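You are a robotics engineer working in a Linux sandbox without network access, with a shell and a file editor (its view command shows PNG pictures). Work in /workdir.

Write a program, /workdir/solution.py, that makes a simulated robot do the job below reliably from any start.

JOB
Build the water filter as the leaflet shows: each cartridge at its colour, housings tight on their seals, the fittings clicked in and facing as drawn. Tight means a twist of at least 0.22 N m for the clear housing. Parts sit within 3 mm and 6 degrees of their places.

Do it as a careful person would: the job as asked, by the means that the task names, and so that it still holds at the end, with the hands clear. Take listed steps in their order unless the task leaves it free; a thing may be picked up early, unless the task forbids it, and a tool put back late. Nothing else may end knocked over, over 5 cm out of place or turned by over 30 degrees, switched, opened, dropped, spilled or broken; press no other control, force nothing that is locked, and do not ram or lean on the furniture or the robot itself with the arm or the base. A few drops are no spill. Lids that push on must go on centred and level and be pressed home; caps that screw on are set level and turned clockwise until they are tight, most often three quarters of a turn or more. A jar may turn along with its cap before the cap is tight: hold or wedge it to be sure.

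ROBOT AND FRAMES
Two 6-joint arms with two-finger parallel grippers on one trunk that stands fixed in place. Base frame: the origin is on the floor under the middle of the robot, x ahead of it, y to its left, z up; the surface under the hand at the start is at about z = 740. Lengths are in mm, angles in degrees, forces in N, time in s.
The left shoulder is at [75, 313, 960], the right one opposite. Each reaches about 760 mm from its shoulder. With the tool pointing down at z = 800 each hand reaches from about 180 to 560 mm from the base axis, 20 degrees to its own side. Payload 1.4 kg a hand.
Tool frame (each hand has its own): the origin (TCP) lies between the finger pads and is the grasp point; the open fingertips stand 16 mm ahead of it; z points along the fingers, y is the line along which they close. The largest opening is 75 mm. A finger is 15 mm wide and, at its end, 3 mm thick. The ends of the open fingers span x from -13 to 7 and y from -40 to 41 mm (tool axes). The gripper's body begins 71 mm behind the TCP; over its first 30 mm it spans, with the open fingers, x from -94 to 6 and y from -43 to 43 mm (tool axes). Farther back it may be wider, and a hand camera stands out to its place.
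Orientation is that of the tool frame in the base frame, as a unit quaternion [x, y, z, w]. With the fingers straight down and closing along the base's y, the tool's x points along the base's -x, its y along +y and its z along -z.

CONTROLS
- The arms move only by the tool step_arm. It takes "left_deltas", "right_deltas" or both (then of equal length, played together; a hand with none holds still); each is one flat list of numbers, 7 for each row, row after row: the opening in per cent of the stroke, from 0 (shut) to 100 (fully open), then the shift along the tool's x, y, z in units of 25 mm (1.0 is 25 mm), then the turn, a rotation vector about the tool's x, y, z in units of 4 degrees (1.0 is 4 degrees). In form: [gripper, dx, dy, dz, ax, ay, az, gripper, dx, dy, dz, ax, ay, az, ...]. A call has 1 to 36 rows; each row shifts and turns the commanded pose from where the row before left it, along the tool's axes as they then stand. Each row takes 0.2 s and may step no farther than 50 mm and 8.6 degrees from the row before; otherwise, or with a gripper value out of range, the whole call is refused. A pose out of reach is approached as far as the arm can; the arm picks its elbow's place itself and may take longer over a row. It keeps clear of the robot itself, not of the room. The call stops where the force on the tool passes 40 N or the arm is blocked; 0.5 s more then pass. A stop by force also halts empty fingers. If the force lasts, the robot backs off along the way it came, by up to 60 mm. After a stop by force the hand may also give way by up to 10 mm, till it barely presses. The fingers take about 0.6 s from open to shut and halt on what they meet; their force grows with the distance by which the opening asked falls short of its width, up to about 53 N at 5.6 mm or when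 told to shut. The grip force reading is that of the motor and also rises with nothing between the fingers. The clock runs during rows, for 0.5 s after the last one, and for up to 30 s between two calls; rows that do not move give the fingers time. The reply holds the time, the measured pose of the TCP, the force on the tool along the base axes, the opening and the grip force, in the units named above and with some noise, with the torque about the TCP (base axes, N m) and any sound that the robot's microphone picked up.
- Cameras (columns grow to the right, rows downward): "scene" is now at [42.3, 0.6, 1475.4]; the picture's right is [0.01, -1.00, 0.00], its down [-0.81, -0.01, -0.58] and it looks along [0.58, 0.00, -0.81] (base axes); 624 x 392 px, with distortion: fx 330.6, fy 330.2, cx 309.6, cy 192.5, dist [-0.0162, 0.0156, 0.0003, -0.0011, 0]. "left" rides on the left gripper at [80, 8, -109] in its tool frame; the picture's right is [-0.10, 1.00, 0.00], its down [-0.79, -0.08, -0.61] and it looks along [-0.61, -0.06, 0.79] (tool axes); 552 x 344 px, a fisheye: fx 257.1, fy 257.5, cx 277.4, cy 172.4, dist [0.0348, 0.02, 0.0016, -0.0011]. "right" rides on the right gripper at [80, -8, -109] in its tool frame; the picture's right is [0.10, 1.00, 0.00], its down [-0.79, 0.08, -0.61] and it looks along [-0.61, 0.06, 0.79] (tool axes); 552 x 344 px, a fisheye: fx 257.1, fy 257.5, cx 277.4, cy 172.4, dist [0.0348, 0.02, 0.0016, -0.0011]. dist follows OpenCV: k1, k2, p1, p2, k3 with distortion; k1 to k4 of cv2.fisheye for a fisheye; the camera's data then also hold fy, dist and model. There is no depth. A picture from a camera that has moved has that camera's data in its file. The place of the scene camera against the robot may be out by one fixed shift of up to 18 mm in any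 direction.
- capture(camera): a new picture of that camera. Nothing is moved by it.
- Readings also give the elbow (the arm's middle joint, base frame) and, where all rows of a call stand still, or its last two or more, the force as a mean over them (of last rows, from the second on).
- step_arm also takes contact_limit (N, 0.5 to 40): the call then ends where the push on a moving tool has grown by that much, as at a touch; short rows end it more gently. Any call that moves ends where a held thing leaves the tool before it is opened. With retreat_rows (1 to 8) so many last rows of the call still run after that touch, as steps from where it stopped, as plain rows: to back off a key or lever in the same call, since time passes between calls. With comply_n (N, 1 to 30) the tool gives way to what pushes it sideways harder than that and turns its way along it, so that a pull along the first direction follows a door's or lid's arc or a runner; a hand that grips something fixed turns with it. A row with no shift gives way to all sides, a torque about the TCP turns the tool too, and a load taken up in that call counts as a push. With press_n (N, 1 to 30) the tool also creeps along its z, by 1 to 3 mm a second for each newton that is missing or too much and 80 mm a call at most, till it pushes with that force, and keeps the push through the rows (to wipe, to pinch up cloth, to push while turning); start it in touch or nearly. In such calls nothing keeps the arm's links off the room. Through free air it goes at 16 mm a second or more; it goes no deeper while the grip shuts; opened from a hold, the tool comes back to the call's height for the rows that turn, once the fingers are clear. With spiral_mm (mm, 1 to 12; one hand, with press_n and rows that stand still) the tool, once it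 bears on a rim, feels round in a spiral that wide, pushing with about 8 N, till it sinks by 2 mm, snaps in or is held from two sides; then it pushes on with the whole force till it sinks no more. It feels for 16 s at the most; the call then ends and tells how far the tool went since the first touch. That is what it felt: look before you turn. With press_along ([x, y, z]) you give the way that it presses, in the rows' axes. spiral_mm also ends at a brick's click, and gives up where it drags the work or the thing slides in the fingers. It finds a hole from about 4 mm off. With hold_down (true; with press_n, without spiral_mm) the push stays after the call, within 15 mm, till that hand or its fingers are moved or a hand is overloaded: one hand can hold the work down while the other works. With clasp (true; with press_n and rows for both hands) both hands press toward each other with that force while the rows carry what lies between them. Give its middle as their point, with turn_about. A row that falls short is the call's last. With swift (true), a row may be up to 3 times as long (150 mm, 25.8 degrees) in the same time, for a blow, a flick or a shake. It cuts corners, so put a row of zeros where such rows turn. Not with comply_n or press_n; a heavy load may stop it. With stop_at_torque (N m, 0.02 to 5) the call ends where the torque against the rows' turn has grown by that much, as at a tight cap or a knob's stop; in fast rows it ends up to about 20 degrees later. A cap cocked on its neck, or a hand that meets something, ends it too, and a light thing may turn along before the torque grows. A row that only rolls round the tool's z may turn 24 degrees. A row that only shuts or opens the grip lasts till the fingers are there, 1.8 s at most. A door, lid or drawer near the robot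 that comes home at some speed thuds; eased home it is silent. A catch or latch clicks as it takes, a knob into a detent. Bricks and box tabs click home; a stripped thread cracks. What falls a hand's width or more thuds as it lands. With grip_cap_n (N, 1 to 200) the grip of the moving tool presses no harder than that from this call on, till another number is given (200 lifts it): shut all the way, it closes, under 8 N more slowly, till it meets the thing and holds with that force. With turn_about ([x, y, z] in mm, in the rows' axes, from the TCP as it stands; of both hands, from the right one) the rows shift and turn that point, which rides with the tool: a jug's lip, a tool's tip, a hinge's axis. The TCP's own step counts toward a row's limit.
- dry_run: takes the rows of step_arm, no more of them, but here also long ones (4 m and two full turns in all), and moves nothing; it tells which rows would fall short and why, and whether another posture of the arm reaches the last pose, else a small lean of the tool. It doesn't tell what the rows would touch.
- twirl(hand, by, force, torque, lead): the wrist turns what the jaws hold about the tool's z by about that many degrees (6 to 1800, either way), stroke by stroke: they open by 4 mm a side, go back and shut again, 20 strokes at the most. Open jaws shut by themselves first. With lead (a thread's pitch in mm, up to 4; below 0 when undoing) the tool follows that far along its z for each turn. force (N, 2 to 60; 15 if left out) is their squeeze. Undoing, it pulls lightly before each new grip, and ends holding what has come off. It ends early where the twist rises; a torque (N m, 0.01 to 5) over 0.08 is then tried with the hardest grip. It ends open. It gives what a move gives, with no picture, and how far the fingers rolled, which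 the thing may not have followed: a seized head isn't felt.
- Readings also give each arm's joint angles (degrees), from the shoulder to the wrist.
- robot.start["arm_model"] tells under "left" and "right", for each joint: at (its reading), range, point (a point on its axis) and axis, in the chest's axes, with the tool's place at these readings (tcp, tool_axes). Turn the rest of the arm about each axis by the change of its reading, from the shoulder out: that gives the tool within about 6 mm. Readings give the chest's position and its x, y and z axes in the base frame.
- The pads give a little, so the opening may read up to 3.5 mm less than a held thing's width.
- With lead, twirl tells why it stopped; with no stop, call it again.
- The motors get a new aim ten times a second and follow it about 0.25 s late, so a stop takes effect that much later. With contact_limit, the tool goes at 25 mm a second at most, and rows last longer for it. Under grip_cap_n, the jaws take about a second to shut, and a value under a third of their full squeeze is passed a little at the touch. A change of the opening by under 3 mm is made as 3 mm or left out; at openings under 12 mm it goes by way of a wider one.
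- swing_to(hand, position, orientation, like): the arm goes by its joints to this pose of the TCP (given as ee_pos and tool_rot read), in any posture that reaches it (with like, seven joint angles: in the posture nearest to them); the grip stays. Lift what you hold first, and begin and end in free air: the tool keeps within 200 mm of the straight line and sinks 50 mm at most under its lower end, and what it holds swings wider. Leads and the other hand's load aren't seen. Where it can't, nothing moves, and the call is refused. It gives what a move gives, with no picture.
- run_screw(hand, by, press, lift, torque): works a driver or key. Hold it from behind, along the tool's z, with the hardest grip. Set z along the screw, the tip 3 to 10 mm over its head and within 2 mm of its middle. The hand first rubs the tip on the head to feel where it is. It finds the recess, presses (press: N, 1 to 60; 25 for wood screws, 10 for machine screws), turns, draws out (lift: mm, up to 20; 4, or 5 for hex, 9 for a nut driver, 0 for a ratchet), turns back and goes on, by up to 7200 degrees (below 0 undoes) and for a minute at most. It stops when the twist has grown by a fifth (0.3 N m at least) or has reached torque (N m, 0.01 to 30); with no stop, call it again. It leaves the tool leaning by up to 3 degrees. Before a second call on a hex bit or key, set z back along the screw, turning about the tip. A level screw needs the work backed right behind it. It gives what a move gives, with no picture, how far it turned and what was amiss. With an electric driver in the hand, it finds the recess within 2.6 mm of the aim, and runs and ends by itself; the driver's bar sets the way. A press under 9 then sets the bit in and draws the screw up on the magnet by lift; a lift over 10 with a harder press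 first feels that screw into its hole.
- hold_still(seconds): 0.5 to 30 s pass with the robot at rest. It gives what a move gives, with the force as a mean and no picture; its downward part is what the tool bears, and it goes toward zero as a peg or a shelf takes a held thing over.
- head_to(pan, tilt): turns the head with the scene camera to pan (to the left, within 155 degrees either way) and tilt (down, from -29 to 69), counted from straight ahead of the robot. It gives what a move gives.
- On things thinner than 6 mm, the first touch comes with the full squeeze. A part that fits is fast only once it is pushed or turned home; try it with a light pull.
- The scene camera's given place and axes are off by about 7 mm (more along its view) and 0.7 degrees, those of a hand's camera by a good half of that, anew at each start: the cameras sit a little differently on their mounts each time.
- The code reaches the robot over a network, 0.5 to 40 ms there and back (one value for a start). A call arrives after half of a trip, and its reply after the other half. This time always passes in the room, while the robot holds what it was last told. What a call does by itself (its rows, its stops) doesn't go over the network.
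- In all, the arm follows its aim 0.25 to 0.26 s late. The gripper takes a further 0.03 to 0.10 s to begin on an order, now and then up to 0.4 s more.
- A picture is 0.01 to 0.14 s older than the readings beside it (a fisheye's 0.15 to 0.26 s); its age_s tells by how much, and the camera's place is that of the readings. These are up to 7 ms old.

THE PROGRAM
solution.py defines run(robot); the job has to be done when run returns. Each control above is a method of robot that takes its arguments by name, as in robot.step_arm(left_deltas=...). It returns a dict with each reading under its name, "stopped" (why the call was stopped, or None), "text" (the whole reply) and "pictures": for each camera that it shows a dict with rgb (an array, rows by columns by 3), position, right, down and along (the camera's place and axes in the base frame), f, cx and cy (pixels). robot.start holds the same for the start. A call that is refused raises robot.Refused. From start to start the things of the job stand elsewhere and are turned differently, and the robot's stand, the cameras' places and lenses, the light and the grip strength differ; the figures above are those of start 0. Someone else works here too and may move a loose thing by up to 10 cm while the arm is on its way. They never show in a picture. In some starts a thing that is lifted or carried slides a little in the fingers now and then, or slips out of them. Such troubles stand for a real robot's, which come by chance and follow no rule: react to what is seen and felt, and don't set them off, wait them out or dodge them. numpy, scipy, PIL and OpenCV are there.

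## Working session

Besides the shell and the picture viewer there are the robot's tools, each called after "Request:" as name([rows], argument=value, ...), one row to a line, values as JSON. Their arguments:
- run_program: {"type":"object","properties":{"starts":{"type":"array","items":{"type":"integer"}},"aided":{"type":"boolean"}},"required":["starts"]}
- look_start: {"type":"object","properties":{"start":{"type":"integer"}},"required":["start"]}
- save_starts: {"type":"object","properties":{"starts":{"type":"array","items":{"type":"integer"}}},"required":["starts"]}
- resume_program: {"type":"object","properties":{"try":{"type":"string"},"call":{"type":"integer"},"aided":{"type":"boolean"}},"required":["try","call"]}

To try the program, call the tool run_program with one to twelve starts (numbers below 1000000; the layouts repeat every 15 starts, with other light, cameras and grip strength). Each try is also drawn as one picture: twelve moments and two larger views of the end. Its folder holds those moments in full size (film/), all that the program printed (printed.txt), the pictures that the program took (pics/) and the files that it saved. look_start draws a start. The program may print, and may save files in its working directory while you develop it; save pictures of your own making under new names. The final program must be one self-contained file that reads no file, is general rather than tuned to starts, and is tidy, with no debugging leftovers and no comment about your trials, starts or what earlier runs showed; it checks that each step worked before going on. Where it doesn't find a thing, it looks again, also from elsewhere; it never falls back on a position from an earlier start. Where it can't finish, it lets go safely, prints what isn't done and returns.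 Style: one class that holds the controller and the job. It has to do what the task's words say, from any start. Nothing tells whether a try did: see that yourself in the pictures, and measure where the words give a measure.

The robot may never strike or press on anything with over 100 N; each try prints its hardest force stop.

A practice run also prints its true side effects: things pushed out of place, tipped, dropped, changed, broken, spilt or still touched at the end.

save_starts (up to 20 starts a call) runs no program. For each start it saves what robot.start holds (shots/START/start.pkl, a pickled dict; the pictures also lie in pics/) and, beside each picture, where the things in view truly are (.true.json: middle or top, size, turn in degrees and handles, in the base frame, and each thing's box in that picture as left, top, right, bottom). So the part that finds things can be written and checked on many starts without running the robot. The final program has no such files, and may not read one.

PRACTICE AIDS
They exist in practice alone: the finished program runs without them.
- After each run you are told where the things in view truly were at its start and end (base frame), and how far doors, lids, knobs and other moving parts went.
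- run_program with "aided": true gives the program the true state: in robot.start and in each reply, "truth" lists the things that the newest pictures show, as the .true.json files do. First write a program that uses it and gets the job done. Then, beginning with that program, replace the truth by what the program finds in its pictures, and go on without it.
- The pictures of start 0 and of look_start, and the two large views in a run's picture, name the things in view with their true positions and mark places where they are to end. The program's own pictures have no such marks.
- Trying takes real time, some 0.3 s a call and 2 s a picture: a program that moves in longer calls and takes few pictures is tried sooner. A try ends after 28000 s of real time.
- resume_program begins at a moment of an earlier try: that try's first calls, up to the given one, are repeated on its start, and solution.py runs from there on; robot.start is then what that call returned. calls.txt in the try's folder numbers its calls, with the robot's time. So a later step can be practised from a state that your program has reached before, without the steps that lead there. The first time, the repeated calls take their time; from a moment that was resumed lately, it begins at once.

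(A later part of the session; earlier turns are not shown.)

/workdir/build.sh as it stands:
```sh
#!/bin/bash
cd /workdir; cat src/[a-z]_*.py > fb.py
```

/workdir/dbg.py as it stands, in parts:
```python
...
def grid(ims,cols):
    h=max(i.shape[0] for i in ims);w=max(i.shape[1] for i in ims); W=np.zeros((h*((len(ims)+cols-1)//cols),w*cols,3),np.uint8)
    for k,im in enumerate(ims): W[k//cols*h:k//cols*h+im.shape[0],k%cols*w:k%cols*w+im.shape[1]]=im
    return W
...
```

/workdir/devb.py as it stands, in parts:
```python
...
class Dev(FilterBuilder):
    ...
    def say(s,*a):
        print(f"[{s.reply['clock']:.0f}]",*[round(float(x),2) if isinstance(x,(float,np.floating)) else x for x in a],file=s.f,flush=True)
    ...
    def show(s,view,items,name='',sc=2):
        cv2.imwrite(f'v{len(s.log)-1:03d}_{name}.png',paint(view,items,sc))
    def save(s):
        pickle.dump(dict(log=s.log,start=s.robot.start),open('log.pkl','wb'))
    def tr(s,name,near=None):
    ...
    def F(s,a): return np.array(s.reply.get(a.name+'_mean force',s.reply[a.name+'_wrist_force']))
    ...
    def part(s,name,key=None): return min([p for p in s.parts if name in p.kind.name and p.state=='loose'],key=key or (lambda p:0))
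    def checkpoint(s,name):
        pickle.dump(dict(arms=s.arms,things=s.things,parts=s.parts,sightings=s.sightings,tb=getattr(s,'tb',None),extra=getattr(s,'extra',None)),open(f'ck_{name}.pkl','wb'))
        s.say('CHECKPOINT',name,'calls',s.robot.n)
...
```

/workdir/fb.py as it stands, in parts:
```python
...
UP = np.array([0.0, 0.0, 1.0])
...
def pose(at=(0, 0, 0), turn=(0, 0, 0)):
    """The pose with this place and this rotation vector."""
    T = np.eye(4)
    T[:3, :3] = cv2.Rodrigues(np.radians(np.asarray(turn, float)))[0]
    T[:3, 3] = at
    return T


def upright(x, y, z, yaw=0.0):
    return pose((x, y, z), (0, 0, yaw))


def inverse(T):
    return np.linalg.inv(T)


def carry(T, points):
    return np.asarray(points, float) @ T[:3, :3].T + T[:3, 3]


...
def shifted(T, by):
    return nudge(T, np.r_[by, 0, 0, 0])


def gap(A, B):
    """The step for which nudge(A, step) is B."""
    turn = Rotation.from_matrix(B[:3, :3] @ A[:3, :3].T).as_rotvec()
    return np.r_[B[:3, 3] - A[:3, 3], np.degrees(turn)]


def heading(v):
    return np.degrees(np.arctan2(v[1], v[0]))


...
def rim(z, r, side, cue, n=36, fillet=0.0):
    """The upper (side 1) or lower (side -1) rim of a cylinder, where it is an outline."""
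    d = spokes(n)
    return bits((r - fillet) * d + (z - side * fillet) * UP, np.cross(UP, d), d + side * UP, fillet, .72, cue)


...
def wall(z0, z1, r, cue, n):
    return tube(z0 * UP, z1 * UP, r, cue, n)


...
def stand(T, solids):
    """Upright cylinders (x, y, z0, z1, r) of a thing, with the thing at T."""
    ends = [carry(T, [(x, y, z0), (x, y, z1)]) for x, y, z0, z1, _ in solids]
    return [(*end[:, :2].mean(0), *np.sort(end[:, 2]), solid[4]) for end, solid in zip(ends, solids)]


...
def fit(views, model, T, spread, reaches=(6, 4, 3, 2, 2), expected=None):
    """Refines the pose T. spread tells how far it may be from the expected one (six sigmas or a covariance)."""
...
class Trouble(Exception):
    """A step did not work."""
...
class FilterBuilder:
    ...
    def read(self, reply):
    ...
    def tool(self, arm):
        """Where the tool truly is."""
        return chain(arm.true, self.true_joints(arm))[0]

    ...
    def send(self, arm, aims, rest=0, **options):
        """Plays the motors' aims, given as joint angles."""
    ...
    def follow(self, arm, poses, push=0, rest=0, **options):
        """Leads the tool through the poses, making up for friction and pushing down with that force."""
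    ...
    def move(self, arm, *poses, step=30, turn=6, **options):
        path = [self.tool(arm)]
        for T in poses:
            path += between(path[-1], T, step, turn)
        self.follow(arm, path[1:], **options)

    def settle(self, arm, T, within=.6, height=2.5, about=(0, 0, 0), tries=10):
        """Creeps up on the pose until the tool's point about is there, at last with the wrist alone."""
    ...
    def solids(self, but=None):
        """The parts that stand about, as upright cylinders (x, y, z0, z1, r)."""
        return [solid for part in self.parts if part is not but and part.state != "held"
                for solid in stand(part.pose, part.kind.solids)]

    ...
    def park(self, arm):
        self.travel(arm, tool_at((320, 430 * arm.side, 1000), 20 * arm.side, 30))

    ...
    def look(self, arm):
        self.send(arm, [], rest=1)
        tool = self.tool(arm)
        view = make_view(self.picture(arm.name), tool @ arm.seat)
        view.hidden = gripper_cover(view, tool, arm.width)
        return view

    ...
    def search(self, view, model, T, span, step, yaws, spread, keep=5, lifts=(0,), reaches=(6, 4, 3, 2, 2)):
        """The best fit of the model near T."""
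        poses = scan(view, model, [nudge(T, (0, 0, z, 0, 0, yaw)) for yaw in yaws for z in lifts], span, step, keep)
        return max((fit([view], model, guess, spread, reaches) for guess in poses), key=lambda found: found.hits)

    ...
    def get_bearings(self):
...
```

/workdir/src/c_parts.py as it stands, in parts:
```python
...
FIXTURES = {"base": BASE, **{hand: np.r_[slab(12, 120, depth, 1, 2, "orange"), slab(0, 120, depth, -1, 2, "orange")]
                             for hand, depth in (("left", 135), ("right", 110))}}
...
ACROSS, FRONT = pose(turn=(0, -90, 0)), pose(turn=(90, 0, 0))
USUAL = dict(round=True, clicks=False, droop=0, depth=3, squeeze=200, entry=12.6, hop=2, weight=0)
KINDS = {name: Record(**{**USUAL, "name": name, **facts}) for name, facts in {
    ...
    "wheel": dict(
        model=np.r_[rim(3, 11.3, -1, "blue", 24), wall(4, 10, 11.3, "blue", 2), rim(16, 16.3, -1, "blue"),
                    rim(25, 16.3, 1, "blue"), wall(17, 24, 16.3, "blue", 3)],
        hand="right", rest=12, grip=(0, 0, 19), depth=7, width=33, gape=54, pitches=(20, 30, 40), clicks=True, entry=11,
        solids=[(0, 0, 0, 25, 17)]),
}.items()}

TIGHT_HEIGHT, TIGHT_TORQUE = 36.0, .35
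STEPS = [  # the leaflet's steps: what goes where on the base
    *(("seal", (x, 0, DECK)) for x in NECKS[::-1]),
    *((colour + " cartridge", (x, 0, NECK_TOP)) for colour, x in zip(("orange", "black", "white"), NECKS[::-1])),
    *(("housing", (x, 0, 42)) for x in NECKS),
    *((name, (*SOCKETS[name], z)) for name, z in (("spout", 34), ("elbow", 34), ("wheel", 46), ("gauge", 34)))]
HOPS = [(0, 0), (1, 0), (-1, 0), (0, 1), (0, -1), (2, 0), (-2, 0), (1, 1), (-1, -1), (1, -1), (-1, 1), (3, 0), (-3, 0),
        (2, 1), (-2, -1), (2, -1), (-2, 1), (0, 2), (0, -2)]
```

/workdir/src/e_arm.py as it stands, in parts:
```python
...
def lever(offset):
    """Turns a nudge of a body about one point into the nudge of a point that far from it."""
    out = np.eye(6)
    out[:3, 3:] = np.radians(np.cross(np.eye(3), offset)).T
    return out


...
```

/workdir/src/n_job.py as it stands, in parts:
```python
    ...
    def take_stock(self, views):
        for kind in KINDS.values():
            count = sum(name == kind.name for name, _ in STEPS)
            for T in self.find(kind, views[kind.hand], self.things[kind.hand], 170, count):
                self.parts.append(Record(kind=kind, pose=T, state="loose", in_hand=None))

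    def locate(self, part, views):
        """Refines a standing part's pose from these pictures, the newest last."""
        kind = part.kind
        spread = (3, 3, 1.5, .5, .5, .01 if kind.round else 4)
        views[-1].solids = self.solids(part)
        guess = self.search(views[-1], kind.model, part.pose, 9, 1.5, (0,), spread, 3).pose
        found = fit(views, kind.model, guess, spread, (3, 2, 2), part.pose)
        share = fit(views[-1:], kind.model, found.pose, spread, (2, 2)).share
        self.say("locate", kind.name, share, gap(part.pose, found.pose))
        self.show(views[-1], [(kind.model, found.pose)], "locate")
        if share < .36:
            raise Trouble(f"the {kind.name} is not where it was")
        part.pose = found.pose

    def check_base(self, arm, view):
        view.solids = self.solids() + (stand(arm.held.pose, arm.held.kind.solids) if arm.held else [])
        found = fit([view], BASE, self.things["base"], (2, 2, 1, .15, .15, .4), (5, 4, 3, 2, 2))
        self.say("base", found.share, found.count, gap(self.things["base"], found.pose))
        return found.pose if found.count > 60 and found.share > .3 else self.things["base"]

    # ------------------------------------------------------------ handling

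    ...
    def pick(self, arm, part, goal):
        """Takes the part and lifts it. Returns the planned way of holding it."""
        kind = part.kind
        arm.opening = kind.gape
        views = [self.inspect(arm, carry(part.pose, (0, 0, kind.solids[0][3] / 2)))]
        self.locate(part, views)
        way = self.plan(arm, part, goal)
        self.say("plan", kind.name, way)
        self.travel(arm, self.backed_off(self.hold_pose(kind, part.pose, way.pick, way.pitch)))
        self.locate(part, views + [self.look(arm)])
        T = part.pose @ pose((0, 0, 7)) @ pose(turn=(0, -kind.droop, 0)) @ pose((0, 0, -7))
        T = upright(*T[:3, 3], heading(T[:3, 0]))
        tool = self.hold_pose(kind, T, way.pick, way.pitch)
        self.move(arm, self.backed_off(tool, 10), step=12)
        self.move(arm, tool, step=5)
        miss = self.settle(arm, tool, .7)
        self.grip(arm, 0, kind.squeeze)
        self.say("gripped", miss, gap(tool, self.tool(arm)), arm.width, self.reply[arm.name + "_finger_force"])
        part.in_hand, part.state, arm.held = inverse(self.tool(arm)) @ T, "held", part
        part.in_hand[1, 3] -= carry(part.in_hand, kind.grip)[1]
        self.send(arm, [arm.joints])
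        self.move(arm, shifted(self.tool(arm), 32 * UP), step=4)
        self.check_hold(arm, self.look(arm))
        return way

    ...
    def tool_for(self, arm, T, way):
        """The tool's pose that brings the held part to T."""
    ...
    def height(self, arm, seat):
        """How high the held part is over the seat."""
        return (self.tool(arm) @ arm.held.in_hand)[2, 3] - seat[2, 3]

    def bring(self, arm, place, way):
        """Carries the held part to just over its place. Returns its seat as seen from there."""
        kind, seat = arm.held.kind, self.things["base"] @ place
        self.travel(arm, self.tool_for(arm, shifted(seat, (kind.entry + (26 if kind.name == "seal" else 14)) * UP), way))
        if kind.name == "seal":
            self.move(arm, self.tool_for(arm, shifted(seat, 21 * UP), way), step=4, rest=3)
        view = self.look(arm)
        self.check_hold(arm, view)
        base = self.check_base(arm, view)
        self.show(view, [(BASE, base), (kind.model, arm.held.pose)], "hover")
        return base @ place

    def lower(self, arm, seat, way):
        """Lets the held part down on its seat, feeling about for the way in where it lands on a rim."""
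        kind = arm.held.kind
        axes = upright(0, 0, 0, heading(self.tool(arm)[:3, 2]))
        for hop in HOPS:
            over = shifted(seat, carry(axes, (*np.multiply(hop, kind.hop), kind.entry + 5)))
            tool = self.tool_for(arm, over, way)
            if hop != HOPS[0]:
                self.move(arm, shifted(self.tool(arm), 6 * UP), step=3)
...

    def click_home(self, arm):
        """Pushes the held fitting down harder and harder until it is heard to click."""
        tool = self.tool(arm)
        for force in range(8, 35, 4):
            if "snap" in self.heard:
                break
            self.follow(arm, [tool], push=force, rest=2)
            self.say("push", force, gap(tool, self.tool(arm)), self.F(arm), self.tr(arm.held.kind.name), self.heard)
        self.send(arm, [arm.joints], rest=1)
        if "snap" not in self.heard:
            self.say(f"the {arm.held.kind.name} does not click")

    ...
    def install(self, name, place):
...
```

View /workdir/start0/pics/000_scene.png

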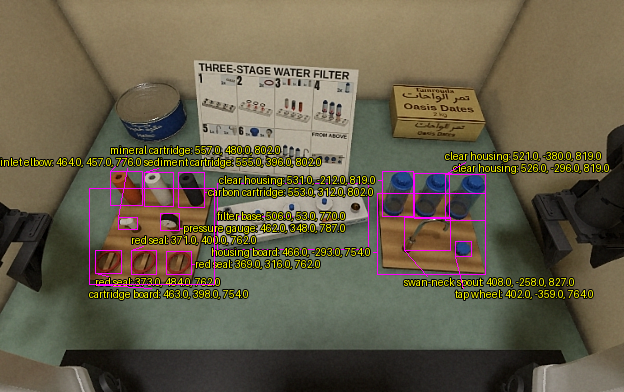

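```bash
cd /workdir; python3 - <<'E'
import re
p='src/n_job.py'; s=open(p).read()
a=s.index('    def locate('); b=s.index('    # ------------------------------------------------------------ handling')
s=s[:a]+'''    def landmark(self, view, name, held=None):
        """The pose of the base or a board as this picture shows it, or None."""
        T = self.things[name]
        view.solids = self.solids() + (stand(held.pose, held.kind.solids) if held else [])
        play = lever(T[:3, 3] - view.camera[:3, 3]) * (2.5, 2.5, 2, .4, .4, .4)
        found = fit([view], FIXTURES[name], T, play @ play.T + np.diag([2, 2, 0, 0, 0, .3]), (8, 6, 4, 3, 2, 2))
        self.say("landmark", name, found.share, found.count, gap(T, found.pose))
        return found.pose if found.count > 30 and found.share > .35 else None

    def locate(self, part, views, near):
        """Refines a standing part's pose from these pictures, as the last one sees it; near is a landmark."""
        kind, view = part.kind, views[-1]
        view.landmark = self.landmark(view, near)
        if len(views) > 1 and view.landmark is not None and views[0].landmark is not None:
            change = view.landmark @ inverse(views[0].landmark)
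            part.pose, views[0].camera = change @ part.pose, change @ views[0].camera
        spread = (3, 3, 1.5, .5, .5, .01 if kind.round else 4)
        view.solids = self.solids(part)
        guess = self.search(view, kind.model, part.pose, 9, 1.5, (0,), spread, 3).pose
        found = fit(views, kind.model, guess, spread, (3, 2, 2), part.pose)
        share = fit([view], kind.model, found.pose, spread, (2, 2)).share
        self.say("locate", kind.name, share, gap(part.pose, found.pose))
        self.show(view, [(kind.model, found.pose)] + ([] if view.landmark is None else [(FIXTURES[near], view.landmark)]), "locate")
        if share < .36:
            raise Trouble(f"the {kind.name} is not where it was")
        part.pose = found.pose

'''+s[b:]
s=s.replace('''        self.locate(part, views)
        way = self.plan''','''        self.locate(part, views, arm.name)
        way = self.plan''')
s=s.replace("self.locate(part, views + [self.look(arm)])","self.locate(part, views + [self.look(arm)], arm.name)")
s=s.replace('''        self.locate(part, views)

        def at''','''        self.locate(part, views, "base")

        def at''')
s=s.replace('''        base = self.check_base(arm, view)
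''','''        base = self.landmark(view, "base", arm.held)
        if base is None:
            raise Trouble("the base is not where it was")
''')
a=s.index('    def lower('); b=s.index('    def click_home(')
s=s[:a]+'''    def sink(self, arm, seat, line, depth):
        """Lets the held part straight down from the tool pose line. Tells whether it got that deep."""
        kind = arm.held.kind
        for down in (*np.arange(6, depth, 4), depth + 2):
            self.move(arm, shifted(line, -down * UP), step=1.3, rest=1)
            if self.tool(arm)[2, 3] > line[2, 3] - down + 3.5:
                break
        for push in (0, *kind.pushes):
            if push:
                self.follow(arm, [self.tool(arm)], push=push, rest=2)
            short = depth - (line[2, 3] - self.tool(arm)[2, 3]) + FLEX * push
            self.say("  sink", push, short, gap(line, self.tool(arm))[:2], self.F(arm), self.tr(kind.name))
            if short < 3:
                return np.linalg.norm(gap(line, self.tool(arm))[:2]) < 8
        return False

    def lower(self, arm, seat, way):
        """Lets the held part down on its seat, feeling about for the way in where it lands on a rim."""
        kind, foot = arm.held.kind, arm.held.in_hand[:3, 3]
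        axes = upright(0, 0, 0, heading(self.tool(arm)[:3, 2]))
        depth = min(kind.entry, 14) + 3
        for hop in HOPS:
            line = self.tool_for(arm, shifted(seat, carry(axes, (*np.multiply(hop, kind.hop), kind.entry + 3))), way)
            self.move(arm, line, step=4)
            miss = self.settle(arm, line, .25 * kind.hop, 2, foot)
            self.say("over", hop, miss, self.height(arm, seat) - kind.entry, self.tr(kind.name))
            if self.sink(arm, seat, line, depth):
                break
            self.send(arm, [arm.joints])
            self.move(arm, shifted(self.tool(arm), (kind.entry + 6 - self.height(arm, seat)) * UP), step=3)
        else:
            raise Trouble(f"the {kind.name} does not go on")
        if kind.entry > 30:
            line = self.tool_for(arm, shifted(seat, 12 * UP), way)
            self.move(arm, line, step=6)
            self.settle(arm, line, .8, 3, foot, 5)
            self.sink(arm, seat, line, 12)
        self.follow(arm, [self.tool(arm)], push=3, rest=2)
        self.say("seated", self.height(arm, seat), self.F(arm), self.tr(kind.name))

'''+s[b:]
s+='''
    def build(self):
        self.take_stock(self.get_bearings())
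        self.say("stock", [p.kind.name for p in self.parts])
        self.checkpoint("s0")
        self.steps(0)

    def steps(self, first):
        for i, (name, place) in list(enumerate(STEPS))[first:]:
            self.install(name, pose(place))
            self.checkpoint(f"s{i + 1}")
        for arm in self.arms.values():
            self.park(arm)
'''
open(p,'w').write(s)
p='src/c_parts.py'; s=open(p).read()
s=s.replace("entry=12.6, hop=2, weight=0)","entry=12.6, hop=2, weight=0, pushes=(2, 4))")
s=s.replace('''np.r_[rim(3, 11.3, -1, "blue", 24), wall(4, 10, 11.3, "blue", 2)''','''np.r_[rim(3, 10.6, -1, "blue", 24), wall(4, 10, 10.6, "blue", 2)''')
s=s.replace("clicks=True, entry=11,\n","clicks=True, entry=11,\n        pushes=(2, 4, 7, 10, 13, 16),\n")
s=s.replace("TIGHT_HEIGHT, TIGHT_TORQUE = 36.0, .35","TIGHT_HEIGHT, TIGHT_TORQUE = 36.0, .35\nFLEX = .25    # by how much a newton makes the tool read too low")
open(p,'w').write(s)
E
./build.sh
cat > solution.py <<'E'
import sys; sys.path.insert(0,'/workdir')
from devb import *
def run(robot):
    d=Dev(robot)
    try: d.build()
    except Exception: d.say('FAILED',traceback.format_exc()[-500:])
    finally: d.save()
E
```

```text
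(no output)
```

Request:
run_program(starts=[0,1,2,3], aided=true)

```text
start 0: the program ran to its end; ended at 380 s after 332 calls; force stops 0; side effects: wf housing0 is still touched; picture: runs/038_start0/film.png
truly, at the start (base frame, mm): filter base middle [506.0, 53.0, 770.0], turned -78.0 degrees; red seal middle [373.0, 484.0, 762.0], turned -91.0 degrees; sediment cartridge middle [555.0, 396.0, 802.0], turned -91.0 degrees; red seal middle [371.0, 400.0, 762.0], turned -91.0 degrees; carbon cartridge middle [553.0, 312.0, 802.0], turned -91.0 degrees; red seal middle [369.0, 316.0, 762.0], turned -91.0 degrees; mineral cartridge middle [557.0, 480.0, 802.0], turned -91.0 degrees; clear housing middle [531.0, -212.0, 819.0], turned -94.0 degrees; clear housing middle [526.0, -296.0, 819.0], turned -94.0 degrees; clear housing middle [521.0, -380.0, 819.0], turned -94.0 degrees; inlet elbow middle [464.0, 457.0, 776.0], turned -91.0 degrees; pressure gauge middle [462.0, 348.0, 787.0], turned -91.0 degrees; swan-neck spout middle [408.0, -258.0, 827.0], turned -94.0 degrees; tap wheel middle [402.0, -359.0, 764.0], turned -94.0 degrees; housing board middle [466.0, -293.0, 754.0], turned -94.0 degrees; cartridge board middle [463.0, 398.0, 754.0], turned -91.0 degrees
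truly, at the end (base frame, mm): filter base middle [506.0, 53.0, 770.0], turned -78.0 degrees; red seal middle [489.0, 136.0, 782.0], turned -143.0 degrees; sediment cartridge middle [488.0, 136.0, 836.0], turned -123.0 degrees; red seal middle [505.0, 54.0, 774.0], turned -133.0 degrees; carbon cartridge middle [505.0, 53.0, 836.0], turned -121.0 degrees; red seal middle [523.0, -29.0, 774.0], turned -130.0 degrees; mineral cartridge middle [524.0, -29.0, 836.0], turned -138.0 degrees; clear housing middle [485.0, 133.0, 961.0], turned -42.0 degrees; clear housing middle [526.0, -296.0, 819.0], turned -94.0 degrees; clear housing middle [521.0, -380.0, 819.0], turned -94.0 degrees; inlet elbow middle [464.0, 457.0, 776.0], turned -91.0 degrees; pressure gauge middle [462.0, 348.0, 787.0], turned -91.0 degrees; swan-neck spout middle [408.0, -258.0, 827.0], turned -94.0 degrees; tap wheel middle [402.0, -359.0, 764.0], turned -94.0 degrees; cartridge board middle [463.0, 398.0, 754.0], turned -91.0 degrees; filter leaflet middle [741.0, 101.0, 873.0], turned -96.0 degrees

start 1: the program ran to its end; ended at 194 s after 161 calls; force stops 0; side effects: none; picture: runs/038_start1/film.png
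truly, at the start (base frame, mm): filter base middle [501.0, 21.0, 770.0], turned -88.0 degrees; red seal middle [378.0, 435.0, 762.0], turned -89.0 degrees; sediment cartridge middle [564.0, 355.0, 802.0], turned -89.0 degrees; red seal middle [380.0, 351.0, 762.0], turned -89.0 degrees; carbon cartridge middle [566.0, 271.0, 802.0], turned -89.0 degrees; red seal middle [382.0, 267.0, 762.0], turned -89.0 degrees; mineral cartridge middle [562.0, 439.0, 802.0], turned -89.0 degrees; clear housing middle [516.0, -258.0, 819.0], turned -83.0 degrees; clear housing middle [526.0, -341.0, 819.0], turned -83.0 degrees; clear housing middle [536.0, -425.0, 819.0], turned -83.0 degrees; inlet elbow middle [471.0, 411.0, 776.0], turned -89.0 degrees; pressure gauge middle [473.0, 303.0, 787.0], turned -89.0 degrees; swan-neck spout middle [403.0, -325.0, 827.0], turned -83.0 degrees; tap wheel middle [416.0, -426.0, 764.0], turned -83.0 degrees; cartridge board middle [472.0, 353.0, 754.0], turned -89.0 degrees; housing board middle [466.0, -349.0, 754.0], turned -83.0 degrees
truly, at the end (base frame, mm): filter base middle [501.0, 21.0, 770.0], turned -88.0 degrees; red seal middle [379.0, 435.0, 762.0], turned -87.0 degrees; sediment cartridge middle [564.0, 355.0, 802.0], turned -89.0 degrees; red seal middle [500.0, 21.0, 774.0], turned -132.0 degrees; carbon cartridge middle [566.0, 271.0, 802.0], turned -89.0 degrees; red seal middle [504.0, -64.0, 774.0], turned -121.0 degrees; mineral cartridge middle [562.0, 439.0, 802.0], turned -89.0 degrees; clear housing middle [516.0, -258.0, 819.0], turned -83.0 degrees; clear housing middle [526.0, -341.0, 819.0], turned -83.0 degrees; clear housing middle [536.0, -425.0, 819.0], turned -83.0 degrees; inlet elbow middle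 [471.0, 411.0, 776.0], turned -89.0 degrees; pressure gauge middle [473.0, 303.0, 787.0], turned -89.0 degrees; swan-neck spout middle [403.0, -325.0, 827.0], turned -83.0 degrees; tap wheel middle [416.0, -426.0, 764.0], turned -83.0 degrees; cartridge board middle [472.0, 353.0, 754.0], turned -89.0 degrees; housing board middle [466.0, -349.0, 754.0], turned -83.0 degrees

start 2: the program ran to its end; ended at 380 s after 338 calls; force stops 0; side effects: none; picture: runs/038_start2/film.png
truly, at the start (base frame, mm): filter base middle [511.0, 18.0, 770.0], turned -106.0 degrees; red seal middle [373.0, 439.0, 762.0], turned -90.0 degrees; sediment cartridge middle [557.0, 355.0, 802.0], turned -90.0 degrees; red seal middle [373.0, 355.0, 762.0], turned -90.0 degrees; carbon cartridge middle [557.0, 271.0, 802.0], turned -90.0 degrees; red seal middle [373.0, 271.0, 762.0], turned -90.0 degrees; mineral cartridge middle [557.0, 439.0, 802.0], turned -90.0 degrees; clear housing middle [510.0, -244.0, 819.0], turned -90.0 degrees; clear housing middle [510.0, -328.0, 819.0], turned -90.0 degrees; clear housing middle [511.0, -412.0, 819.0], turned -90.0 degrees; inlet elbow middle [465.0, 413.0, 776.0], turned -90.0 degrees; pressure gauge middle [465.0, 305.0, 787.0], turned -90.0 degrees; swan-neck spout middle [390.0, -298.0, 827.0], turned -90.0 degrees; tap wheel middle [391.0, -399.0, 764.0], turned -90.0 degrees; housing board middle [450.0, -329.0, 754.0], turned -90.0 degrees; cartridge board middle [465.0, 355.0, 754.0], turned -90.0 degrees
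truly, at the end (base frame, mm): filter base middle [511.0, 18.0, 770.0], turned -106.0 degrees; red seal middle [534.0, 99.0, 781.0], turned -143.0 degrees; sediment cartridge middle [533.0, 99.0, 836.0], turned -120.0 degrees; red seal middle [512.0, 17.0, 782.0], turned -136.0 degrees; carbon cartridge middle [511.0, 18.0, 836.0], turned -115.0 degrees; red seal middle [488.0, -64.0, 774.0], turned -125.0 degrees; mineral cartridge middle [488.0, -64.0, 836.0], turned -148.0 degrees; clear housing middle [448.0, -256.0, 817.0], turned -85.0 degrees; clear housing middle [510.0, -328.0, 819.0], turned -90.0 degrees; clear housing middle [511.0, -412.0, 819.0], turned -90.0 degrees; inlet elbow middle [465.0, 413.0, 776.0], turned -90.0 degrees; pressure gauge middle [465.0, 305.0, 787.0], turned -90.0 degrees; swan-neck spout middle [388.0, -296.0, 828.0], turned -87.0 degrees; tap wheel middle [391.0, -399.0, 764.0], turned -90.0 degrees; cartridge board middle [465.0, 355.0, 754.0], turned -90.0 degrees; housing board middle [450.0, -329.0, 754.0], turned -90.0 degrees

start 3: the program ran to its end; ended at 381 s after 325 calls; force stops 0; side effects: wf housing0 is still touched; picture: runs/038_start3/film.png
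truly, at the start (base frame, mm): filter base middle [476.0, 0.0, 770.0], turned -95.0 degrees; red seal middle [352.0, 439.0, 762.0], turned -93.0 degrees; sediment cartridge middle [532.0, 346.0, 802.0], turned -93.0 degrees; red seal middle [348.0, 355.0, 762.0], turned -93.0 degrees; carbon cartridge middle [528.0, 262.0, 802.0], turned -93.0 degrees; red seal middle [344.0, 271.0, 762.0], turned -93.0 degrees; mineral cartridge middle [536.0, 430.0, 802.0], turned -93.0 degrees; clear housing middle [514.0, -261.0, 819.0], turned -94.0 degrees; clear housing middle [509.0, -344.0, 819.0], turned -94.0 degrees; clear housing middle [504.0, -428.0, 819.0], turned -94.0 degrees; inlet elbow middle [443.0, 409.0, 776.0], turned -93.0 degrees; pressure gauge middle [438.0, 300.0, 787.0], turned -93.0 degrees; swan-neck spout middle [391.0, -306.0, 827.0], turned -94.0 degrees; tap wheel middle [385.0, -407.0, 764.0], turned -94.0 degrees; housing board middle [449.0, -341.0, 754.0], turned -94.0 degrees; cartridge board middle [440.0, 350.0, 754.0], turned -93.0 degrees
truly, at the end (base frame, mm): filter base middle [476.0, 0.0, 770.0], turned -95.0 degrees; red seal middle [484.0, 84.0, 782.0], turned -148.0 degrees; sediment cartridge middle [484.0, 84.0, 836.0], turned -129.0 degrees; red seal middle [475.0, 0.0, 774.0], turned -139.0 degrees; carbon cartridge middle [475.0, 0.0, 836.0], turned -124.0 degrees; red seal middle [468.0, -84.0, 774.0], turned -130.0 degrees; mineral cartridge middle [468.0, -84.0, 836.0], turned -151.0 degrees; clear housing middle [480.0, 81.0, 959.0], turned -48.0 degrees; clear housing middle [509.0, -344.0, 819.0], turned -94.0 degrees; clear housing middle [504.0, -428.0, 819.0], turned -94.0 degrees; inlet elbow middle [443.0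, 409.0, 776.0], turned -93.0 degrees; pressure gauge middle [438.0, 300.0, 787.0], turned -93.0 degrees; swan-neck spout middle [391.0, -306.0, 827.0], turned -94.0 degrees; tap wheel middle [385.0, -407.0, 764.0], turned -94.0 degrees; cartridge board middle [440.0, 350.0, 754.0], turned -93.0 degrees; filter leaflet middle [772.0, 105.0, 873.0], turned -102.0 degrees
```

```bash
cd /workdir; cat runs/038_start0/out.txt | cut -c1-200; for i in 1 2 3; do echo == $i; tail -22 runs/038_start$i/out.txt | cut -c1-200; done
```

```text
[80] stock ['seal', 'seal', 'seal', 'white cartridge', 'black cartridge', 'orange cartridge', 'housing', 'housing', 'housing', 'spout', 'elbow', 'gauge', 'wheel']
[80] CHECKPOINT s0 calls 81
[92] landmark left 0.87 89 [-0.97 -0.58  0.01  0.2   0.14 -0.02]
[92] locate seal 0.93 [-1.39 -0.17  0.41 -0.04 -0.03  0.  ]
[92] plan seal namespace(cost=0.0, pitch=30, pick=np.float64(2.6955707409907697), put=np.float64(-35.13706434540582))
[98] landmark left 0.92 82 [-0.28  0.06  1.39  0.06 -0.01 -0.05]
[98] locate seal 0.67 [ 0.24  0.01 -0.62 -0.01  0.1   0.  ]
[106] gripped 0.24 [-0.55 -0.81 -0.56 -0.91 -0.08 -0.36] 28.4 4.6
[119] in hand 0.65 69 [ 0.78 -0.46 -1.01  0.02  0.31 -0.  ] 55.2
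[119] landmark base 0.61 157 [-0.02  0.53  0.23 -0.12  0.   -0.06]
[125] DONE seal [([83.7, -0.4, 34.0], 0, -52)] 
[125] CHECKPOINT s1 calls 112
[132] landmark left 0.89 86 [-0.95 -0.3  -0.64 -0.01  0.26  0.15]
[132] locate seal 0.95 [-1.86 -0.51  0.15 -0.02 -0.03  0.  ]
[132] plan seal namespace(cost=0.0, pitch=30, pick=np.float64(17.329874196905163), put=np.float64(-28.728444672919373))
[138] landmark left 0.92 79 [-0.35  1.02  0.81  0.23 -0.09  0.23]
[138] locate seal 0.61 [-0.18  0.    0.66  0.04  0.25  0.  ]
[147] gripped 0.09 [ 0.15  0.35 -0.32  0.31  0.02  0.16] 27.3 6.9
[159] in hand 0.58 69 [ 1.43 -0.74 -1.16  0.01  0.17  0.  ] 54.8
[159] landmark base 0.6 184 [ 0.66  0.97  0.35  0.02 -0.04 -0.02]
[167] DONE seal [([-1.2, -0.8, 34.0], 0, -55), ([83.7, -0.4, 34.0], 0, -52)] 
[167] CHECKPOINT s2 calls 145
[174] landmark left 0.95 90 [-0.54 -1.05 -1.27 -0.04  0.22  0.04]
[174] locate seal 0.93 [-1.62 -1.36  0.65  0.02  0.01  0.  ]
[174] plan seal namespace(cost=0.0, pitch=30, pick=np.float64(29.80271498225918), put=np.float64(-20.786858222159562))
[180] landmark left 0.93 80 [-0.29  0.64  0.75  0.31 -0.09 -0.05]
[180] locate seal 0.67 [ 0.26 -0.02 -0.64 -0.04  0.2   0.  ]
[186] gripped 0.68 [-0.54  0.94 -1.4  -0.04  0.23  0.12] 28.6 4.5
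[199] in hand 0.04 67 [-0.86 -0.08 -0.89  0.07 -0.14 -0.  ] 54.6
[199] landmark base 0.67 286 [ 0.31  0.5   0.5   0.11 -0.14 -0.06]
[207] DONE seal [([-84.7, 0.6, 42.0], 17, -65), ([-1.2, -0.8, 34.0], 0, -55), ([83.7, -0.4, 34.0], 0, -52)] 
[207] CHECKPOINT s3 calls 176
[214] landmark left 0.94 37 [-0.52 -0.11 -0.01  0.02  0.02  0.01]
[214] locate orange cartridge 0.94 [-2.13 -0.71  1.27  0.16 -0.12  0.  ]
[214] plan orange cartridge namespace(cost=0.8, pitch=40, pick=np.float64(11.61154722108251), put=np.float64(-35.13706434540582))
[219] landmark left 0.97 27 [-0.74  0.78  0.84  0.08 -0.05 -0.12]
[219] locate orange cartridge 0.93 [-0.33  0.2   0.95 -0.12 -0.24  0.  ]
[232] gripped 0.45 [-0.1  -0.73  0.36 -0.71  0.08 -0.35] 36.7 20.8
[235] in hand 0.89 55 [ 0.92  0.23 -0.03  0.2  -0.41  0.  ] 36.7
[244] in hand 0.82 55 [ 0.2  -0.02 -0.05  0.02 -0.19 -0.  ] 36.5
[244] landmark base 0.68 79 [ 0.88  1.4   0.56  0.05 -0.01  0.14]
[254] over (0, 0) 1.65 1.68 [([83.6, 3.7, 112.0], 0, -60)]
[260]   sink 0 -0.79 [-0.69 -0.2 ] [-0.1  1.   2.3] [([84.0, 0.6, 96.0], 1, -61)]
[261] seated -1.09 [ 1.23 -0.8   3.49] [([83.7, -0.4, 96.0], 1, -61)]
[264] DONE orange cartridge [([84.0, 0.6, 96.0], 0, -60)] 
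[264] CHECKPOINT s4 calls 228
[270] landmark left 0.96 47 [-1.83 -0.47 -0.55 -0.06  0.07 -0.05]
[270] locate black cartridge 0.97 [-3.13 -0.19  1.05 -0.1  -0.19 -0.  ]
[270] plan black cartridge namespace(cost=0.0, pitch=40, pick=np.float64(1.2616028177647767), put=np.float64(-28.728444672919373))
[275] landmark left 0.95 37 [-0.46  0.01  0.82  0.14 -0.05  0.07]
[275] locate black cartridge 0.9 [-0.08  0.02 -0.2  -0.06  0.03  0.  ]
[282] gripped 0.6 [-0.16  0.17  0.38  0.    0.17 -0.01] 37.4 25.5
[285] in hand 0.88 55 [-0.89  0.33 -0.26  0.21 -0.01 -0.01] 37.4
[291] in hand 0.87 55 [ 0.13  0.02 -0.1  -0.01 -0.28  0.  ] 37.4
[291] landmark base 0.69 110 [ 0.48 -0.67  0.59 -0.01 -0.14 -0.07]
[294] over (0, 0) 0.88 3.33 [([1.0, -0.2, 114.0], 1, -43)]
[300]   sink 0 -0.83 [-0.92 -0.19] [-0.6  0.5  1.8] [([-0.2, -1.0, 96.0], 0, -43)]
[301] seated -0.99 [ 0.96 -0.94  3.28] [([-0.2, -1.0, 96.0], 0, -43)]
[304] DONE black cartridge [([-0.2, -1.0, 96.0], 0, -43)] 
[304] CHECKPOINT s5 calls 265
[310] landmark left 0.97 53 [-0.86 -0.11  0.14  0.05  0.01 -0.01]
[310] locate white cartridge 0.73 [-0.33 -0.51 -0.78 -0.17 -0.19  0.  ]
[310] plan white cartridge namespace(cost=0.0, pitch=40, pick=np.float64(10.731669680511118), put=np.float64(-20.786858222159562))
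[315] landmark left 0.96 43 [-0.71 -0.15  0.55  0.04 -0.01 -0.13]
[315] locate white cartridge 0.78 [-0.92  0.06  1.45  0.16 -0.39 -0.  ]
[324] gripped 0.31 [ 0.06  0.89  0.2   0.35 -0.05  0.12] 36.3 21.4
[328] in hand 0.81 54 [-0.17  0.49 -0.18  0.32  0.1  -0.  ] 36.3
[334] in hand 0.81 54 [-0.01  0.01 -0.09  0.14  0.05 -0.  ] 36.3
[334] landmark base 0.68 158 [ 1.18  0.16  0.25  0.1  -0.12  0.01]
[337] over (0, 0) 0.59 3.65 [([-84.9, -0.3, 114.0], 0, -45)]
[342]   sink 0 -0.2 [ 0.02 -0.74] [-0.3  0.8  1.7] [([-85.9, -0.1, 96.0], 0, -45)]
[344] seated -0.3 [ 0.85 -0.53  4.  ] [([-85.9, -0.1, 96.0], 0, -45)]
[347] DONE white cartridge [([-84.9, -0.3, 96.0], 0, -45)] 
[347] CHECKPOINT s6 calls 304
[358] landmark right 0.96 22 [-2.2  -2.34 -0.13 -0.2   0.18 -0.12]
[358] locate housing 0.58 [-1.19 -1.7  -1.58 -0.09  0.47  0.  ]
[358] plan housing namespace(cost=np.float64(6.2908186305468075), pitch=60, pick=np.float64(-5.908148007285103), put=np.float64(45.03721730814265))
[364] landmark right 0.0 0 [0. 0. 0. 0. 0. 0.]
[364] locate housing 0.47 [-0.74 -0.08  2.14 -0.16  0.62  0.  ]
[370] gripped 0.63 [ 0.02  0.43  1.12 -0.39 -0.63 -0.2 ] 33.0 53.1
[373] in hand 0.51 81 [ 5.86  0.06  1.43 -0.03 -2.81  0.01] 33.0
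[380] in hand 0.56 80 [-1.64 -1.45  0.3  -0.02 -0.02 -0.  ] 33.0
[380] landmark base 0.0 0 [0. 0. 0. 0. 0. 0.]
[380] FAILED st):
  File "solution.py", line 5, in run
    try: d.build()
         ~~~~~~~^^
  File "/workdir/fb.py", line 1196, in build
    self.steps(0)
    ~~~~~~~~~~^^^
  File "/workdir/fb.py", line 1200, in steps
    self.install(name, pose(place))
    ~~~~~~~~~~~~^^^^^^^^^^^^^^^^^^^
  File "/workdir/fb.py", line 1177, in install
    seat = self.bring(arm, place, way)
  File "/workdir/fb.py", line 1043, in bring
    raise Trouble("the base is not where it was")
fb.Trouble: the base is not where it was

== 1
[162] in hand 0.71 69 [ 0.87 -0.64 -1.37  0.24  0.35 -0.  ] 54.7
[162] landmark base 0.62 199 [ 0.32  0.35  0.05  0.05 -0.18 -0.11]
[168] DONE seal [([-0.0, -1.0, 34.0], 0, -44), ([85.1, 0.0, 34.0], 0, -33)] 
[168] CHECKPOINT s2 calls 144
[175] landmark left 0.9 98 [-1.46 -0.24 -1.62  0.    0.3   0.14]
[175] locate seal 0.92 [-1.71 -0.55 -0.42 -0.03  0.03 -0.  ]
[175] plan seal namespace(cost=0.0, pitch=30, pick=np.float64(22.934071440581434), put=np.float64(-24.267821464449536))
[181] landmark left 0.92 93 [-0.76  0.77  0.82  0.28 -0.17 -0.  ]
[181] locate seal 0.65 [ 0.07 -0.13  0.08 -0.15  0.42 -0.  ]
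[189] gripped 0.58 [ 0.68 -0.48 -0.83 -0.01 -0.24 -0.2 ] 28.8 4.5
[194] FAILED ons)
    ~~~~~~~~~~~^^^^^^^^^^^^^^^^^^^^^^^^^^
  File "/workdir/fb.py", line 692, in follow
    self.send(arm, aims, rest, **options)
    ~~~~~~~~~^^^^^^^^^^^^^^^^^^^^^^^^^^^^
  File "/workdir/devb.py", line 52, in _send
    try: FilterBuilder.send(s,arm,aims,rest,**o)
         ~~~~~~~~~~~~~~~~~~^^^^^^^^^^^^^^^^^^^^^
  File "/workdir/fb.py", line 674, in send
    raise Stopped(why)
fb.Stopped: stopped in row 8 (left hand): the held thing left the tool; the commanded pose is now the measured one

== 2
[348] seated -0.69 [ 0.88 -0.12  2.31] [([-84.9, -1.5, 96.0], 0, -14)]
[351] DONE white cartridge [([-83.9, -1.2, 96.0], 0, -14)] 
[351] CHECKPOINT s6 calls 312
[362] landmark right 0.93 23 [-2.63 -2.23 -0.28 -0.17  0.18  0.15]
[362] locate housing 0.58 [-1.82 -1.55 -1.36 -0.16  0.16  0.  ]
[362] plan housing namespace(cost=5.6, pitch=60, pick=np.float64(-7.564207701617496), put=np.float64(41.41181279828987))
[368] landmark right 0.0 0 [0. 0. 0. 0. 0. 0.]
[368] locate housing 0.55 [-0.83 -0.36  2.61 -0.61  0.2   0.  ]
[373] gripped 0.19 [-0.42  0.41 -1.8  -0.5   0.27 -0.11] 32.8 51.2
[377] in hand 0.58 79 [ 4.9   2.07  1.12  0.79 -2.22 -0.  ] 32.8
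[380] FAILED ns)
    ~~~~~~~~~~~^^^^^^^^^^^^^^^^^^^^^^^^^^
  File "/workdir/fb.py", line 692, in follow
    self.send(arm, aims, rest, **options)
    ~~~~~~~~~^^^^^^^^^^^^^^^^^^^^^^^^^^^^
  File "/workdir/devb.py", line 52, in _send
    try: FilterBuilder.send(s,arm,aims,rest,**o)
         ~~~~~~~~~~~~~~~~~~^^^^^^^^^^^^^^^^^^^^^
  File "/workdir/fb.py", line 674, in send
    raise Stopped(why)
fb.Stopped: stopped in row 1 (right hand): the held thing left the tool; the commanded pose is now the measured one

== 3
[364] landmark right 0.91 3 [ 0.4   0.2   0.23  0.01 -0.04  0.01]
[364] locate housing 0.56 [-0.67 -0.16  2.02 -0.17  0.44  0.  ]
[370] gripped 0.61 [ 0.18  0.17 -1.01  0.03 -0.21 -0.09] 32.8 58.5
[374] in hand 0.51 93 [ 2.46  0.48  0.29  0.11 -0.62 -0.01] 32.8
[381] in hand 0.44 92 [ 0.77  1.16  0.21  0.57 -0.35  0.  ] 32.8
[381] landmark base 0.0 0 [0. 0. 0. 0. 0. 0.]
[381] FAILED st):
  File "solution.py", line 5, in run
    try: d.build()
         ~~~~~~~^^
  File "/workdir/fb.py", line 1196, in build
    self.steps(0)
    ~~~~~~~~~~^^^
  File "/workdir/fb.py", line 1200, in steps
    self.install(name, pose(place))
    ~~~~~~~~~~~~^^^^^^^^^^^^^^^^^^^
  File "/workdir/fb.py", line 1177, in install
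    seat = self.bring(arm, place, way)
  File "/workdir/fb.py", line 1043, in bring
    raise Trouble("the base is not where it was")
fb.Trouble: the base is not where it was
```

View /workdir/runs/038_start2/film.png

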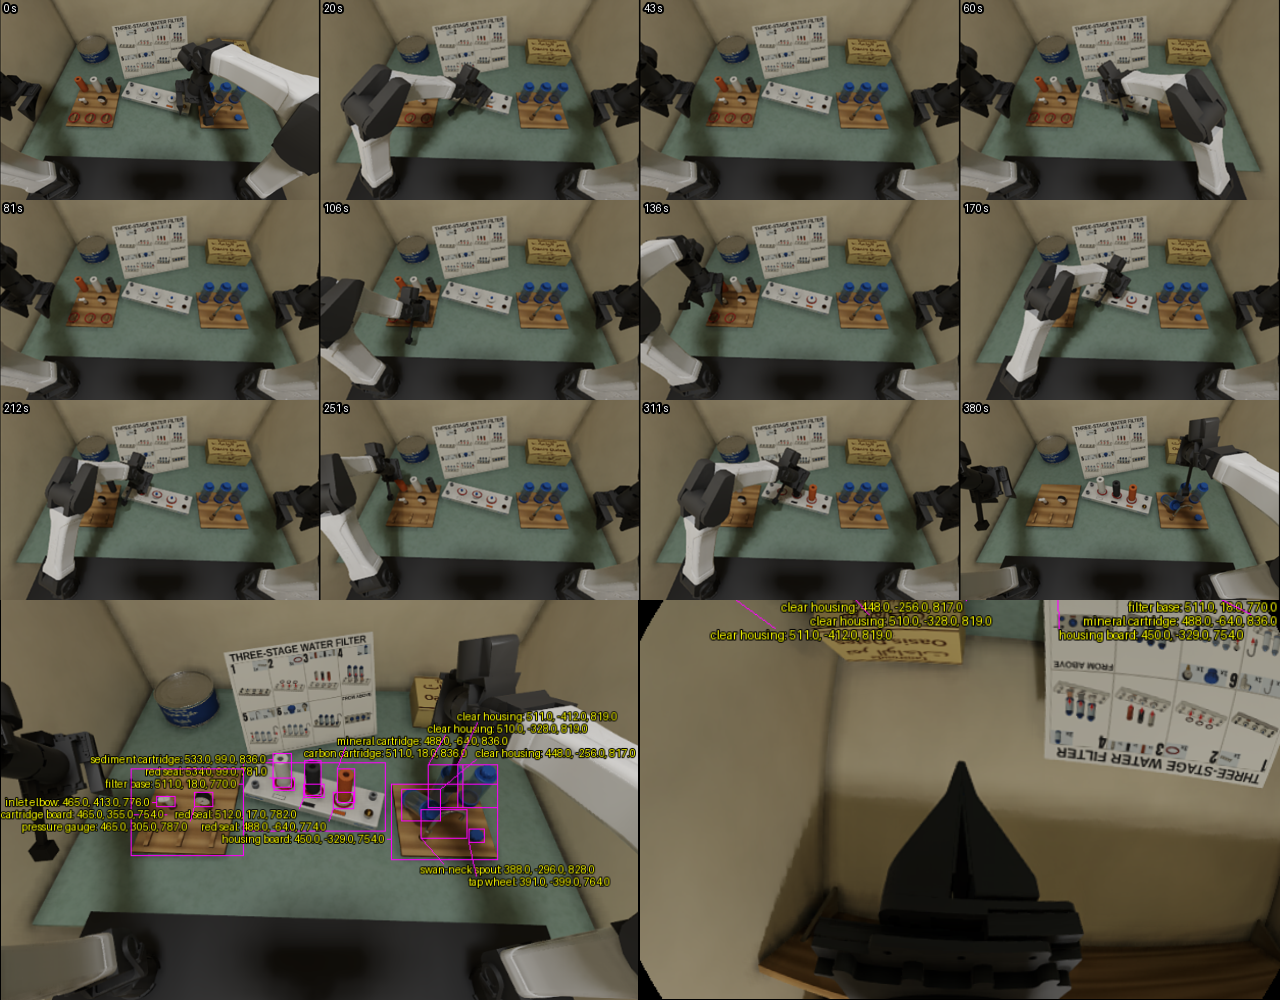

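```bash
cd /workdir; grep -h "seal \[\|in hand" runs/038_start2/out.txt | head -8;  grep -h "seal \[\|in hand" runs/038_start3/out.txt | head -8; tail -3 runs/038_start2/calls.txt | cut -c1-300; cat runs/038_start2/printed.txt; ls -la --time-style=full-iso runs/038_start*/out.txt runs/038_start*/film.png; ls runs/038_start0 | tr '\n' ' '
```

```text
[119] in hand 0.66 69 [ 1.5  -1.17 -1.55  0.34  0.19  0.  ] 55.2
[128] DONE seal [([85.2, 0.5, 34.0], 0, -19)] 
[162] in hand 0.24 69 [-1.44  1.02 -2.75 -0.7  -1.02  0.01] 54.5
[177] DONE seal [([1.8, 4.7, 43.0], 20, -28), ([85.2, 0.5, 34.0], 0, -19)] 
[213] in hand 0.59 69 [ 0.37  0.24 -2.47  0.1   0.67  0.  ] 55.0
[228] DONE seal [([-84.2, -0.2, 42.0], 17, -37), ([1.8, 4.7, 43.0], 21, -28), ([85.2, 0.5, 34.0], 0, -19)] 
[252] in hand 0.87 55 [ 0.32  0.18  0.25  0.07 -0.13 -0.  ] 36.0
[260] in hand 0.92 55 [ 0.18 -0.07 -0.07  0.02 -0.11 -0.  ] 36.0
[121] in hand 0.59 69 [ 1.14 -0.84 -1.2   0.14  0.18 -0.  ] 55.4
[129] DONE seal [([84.4, -0.6, 34.0], 0, -35)] 
[163] in hand 0.59 68 [ 0.9  -0.47 -1.39  0.14  0.24 -0.  ] 54.5
[170] DONE seal [([0.1, -1.0, 34.0], 0, -44), ([84.4, -0.6, 34.0], 0, -35)] 
[205] in hand 0.28 69 [-0.76  0.82 -2.1  -0.12 -0.15  0.  ] 54.5
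[213] DONE seal [([-83.6, 2.7, 43.0], 19, -53), ([0.1, -1.0, 34.0], 0, -44), ([84.4, -0.6, 34.0], 0, -35)] 
[235] in hand 0.89 56 [ 0.68  0.27 -0.19  0.11 -0.28 -0.  ] 36.0
[244] in hand 0.83 56 [ 0.09  0.    0.03 -0.04 -0.14 -0.  ] 36.0
336 379.4 s step_arm
337 379.8 s step_arm
338 380.5 s swing_to
-rw-r--r-- 1 agent agent 1398337 1970-01-01 00:00:00.000000000 +0000 runs/038_start0/film.png
-rw-r--r-- 1 agent agent    6287 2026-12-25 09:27:22.394107516 +0000 runs/038_start0/out.txt
-rw-r--r-- 1 agent agent 1484654 1970-01-01 00:00:00.000000000 +0000 runs/038_start1/film.png
-rw-r--r-- 1 agent agent    2464 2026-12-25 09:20:25.862799722 +0000 runs/038_start1/out.txt
-rw-r--r-- 1 agent agent 1403718 1970-01-01 00:00:00.000000000 +0000 runs/038_start2/film.png
-rw-r--r-- 1 agent agent    6126 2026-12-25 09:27:38.354108189 +0000 runs/038_start2/out.txt
-rw-r--r-- 1 agent agent 1417733 1970-01-01 00:00:00.000000000 +0000 runs/038_start3/film.png
-rw-r--r-- 1 agent agent    6329 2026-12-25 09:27:27.262107721 +0000 runs/038_start3/out.txt
calls.txt ck_s0.pkl ck_s1.pkl ck_s2.pkl ck_s3.pkl ck_s4.pkl ck_s5.pkl ck_s6.pkl film film.png log.pkl out.txt pics printed.txt solution.py v027_locate.png v028_locate.png v030_held.png v030_hover.png v031_after.png v032_locate.png v033_locate.png v035_held.png v035_hover.png v036_after.png v037_locate.png v038_locate.png v040_held.png v040_hover.png v041_after.png v042_locate.png v043_locate.png v044_held.png v045_held.png v045_hover.png v046_after.png v047_locate.png v048_locate.png v049_held.png v050_held.png v050_hover.png v051_after.png v052_locate.png v053_locate.png v054_held.png v055_held.png v055_hover.png v056_after.png v057_locate.png v058_locate.png v059_held.png v060_held.png 
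```

```bash
cd /workdir; cat > t33.py <<'E'
from dbg import *
ims=[]
for run,idx in (('038_start0',(35,40)),('038_start2',(35,40)),('038_start3',(35,40))):
    L=pickle.load(open(f'runs/{run}/log.pkl','rb'))
    for i in idx:
        for k in (i-1,i,i+1):
            rgb=L['log'][k]['pic']['rgb']
            im=rgb[::-1,::-1,::-1][60:280,150:420]
            ims.append(cv2.resize(np.clip(im*1.25,0,255).astype(np.uint8),None,fx=1.3,fy=1.3,interpolation=cv2.INTER_CUBIC))
cv2.imwrite('tmp/m.png',grid([ims[3*i+k] for k in (0,1,2) for i in (0,1,2,3)]+[ims[3*i+k] for i in (4,5) for k in (1,2)],4))
E
python3 t33.py
```

```text
(no output)
```

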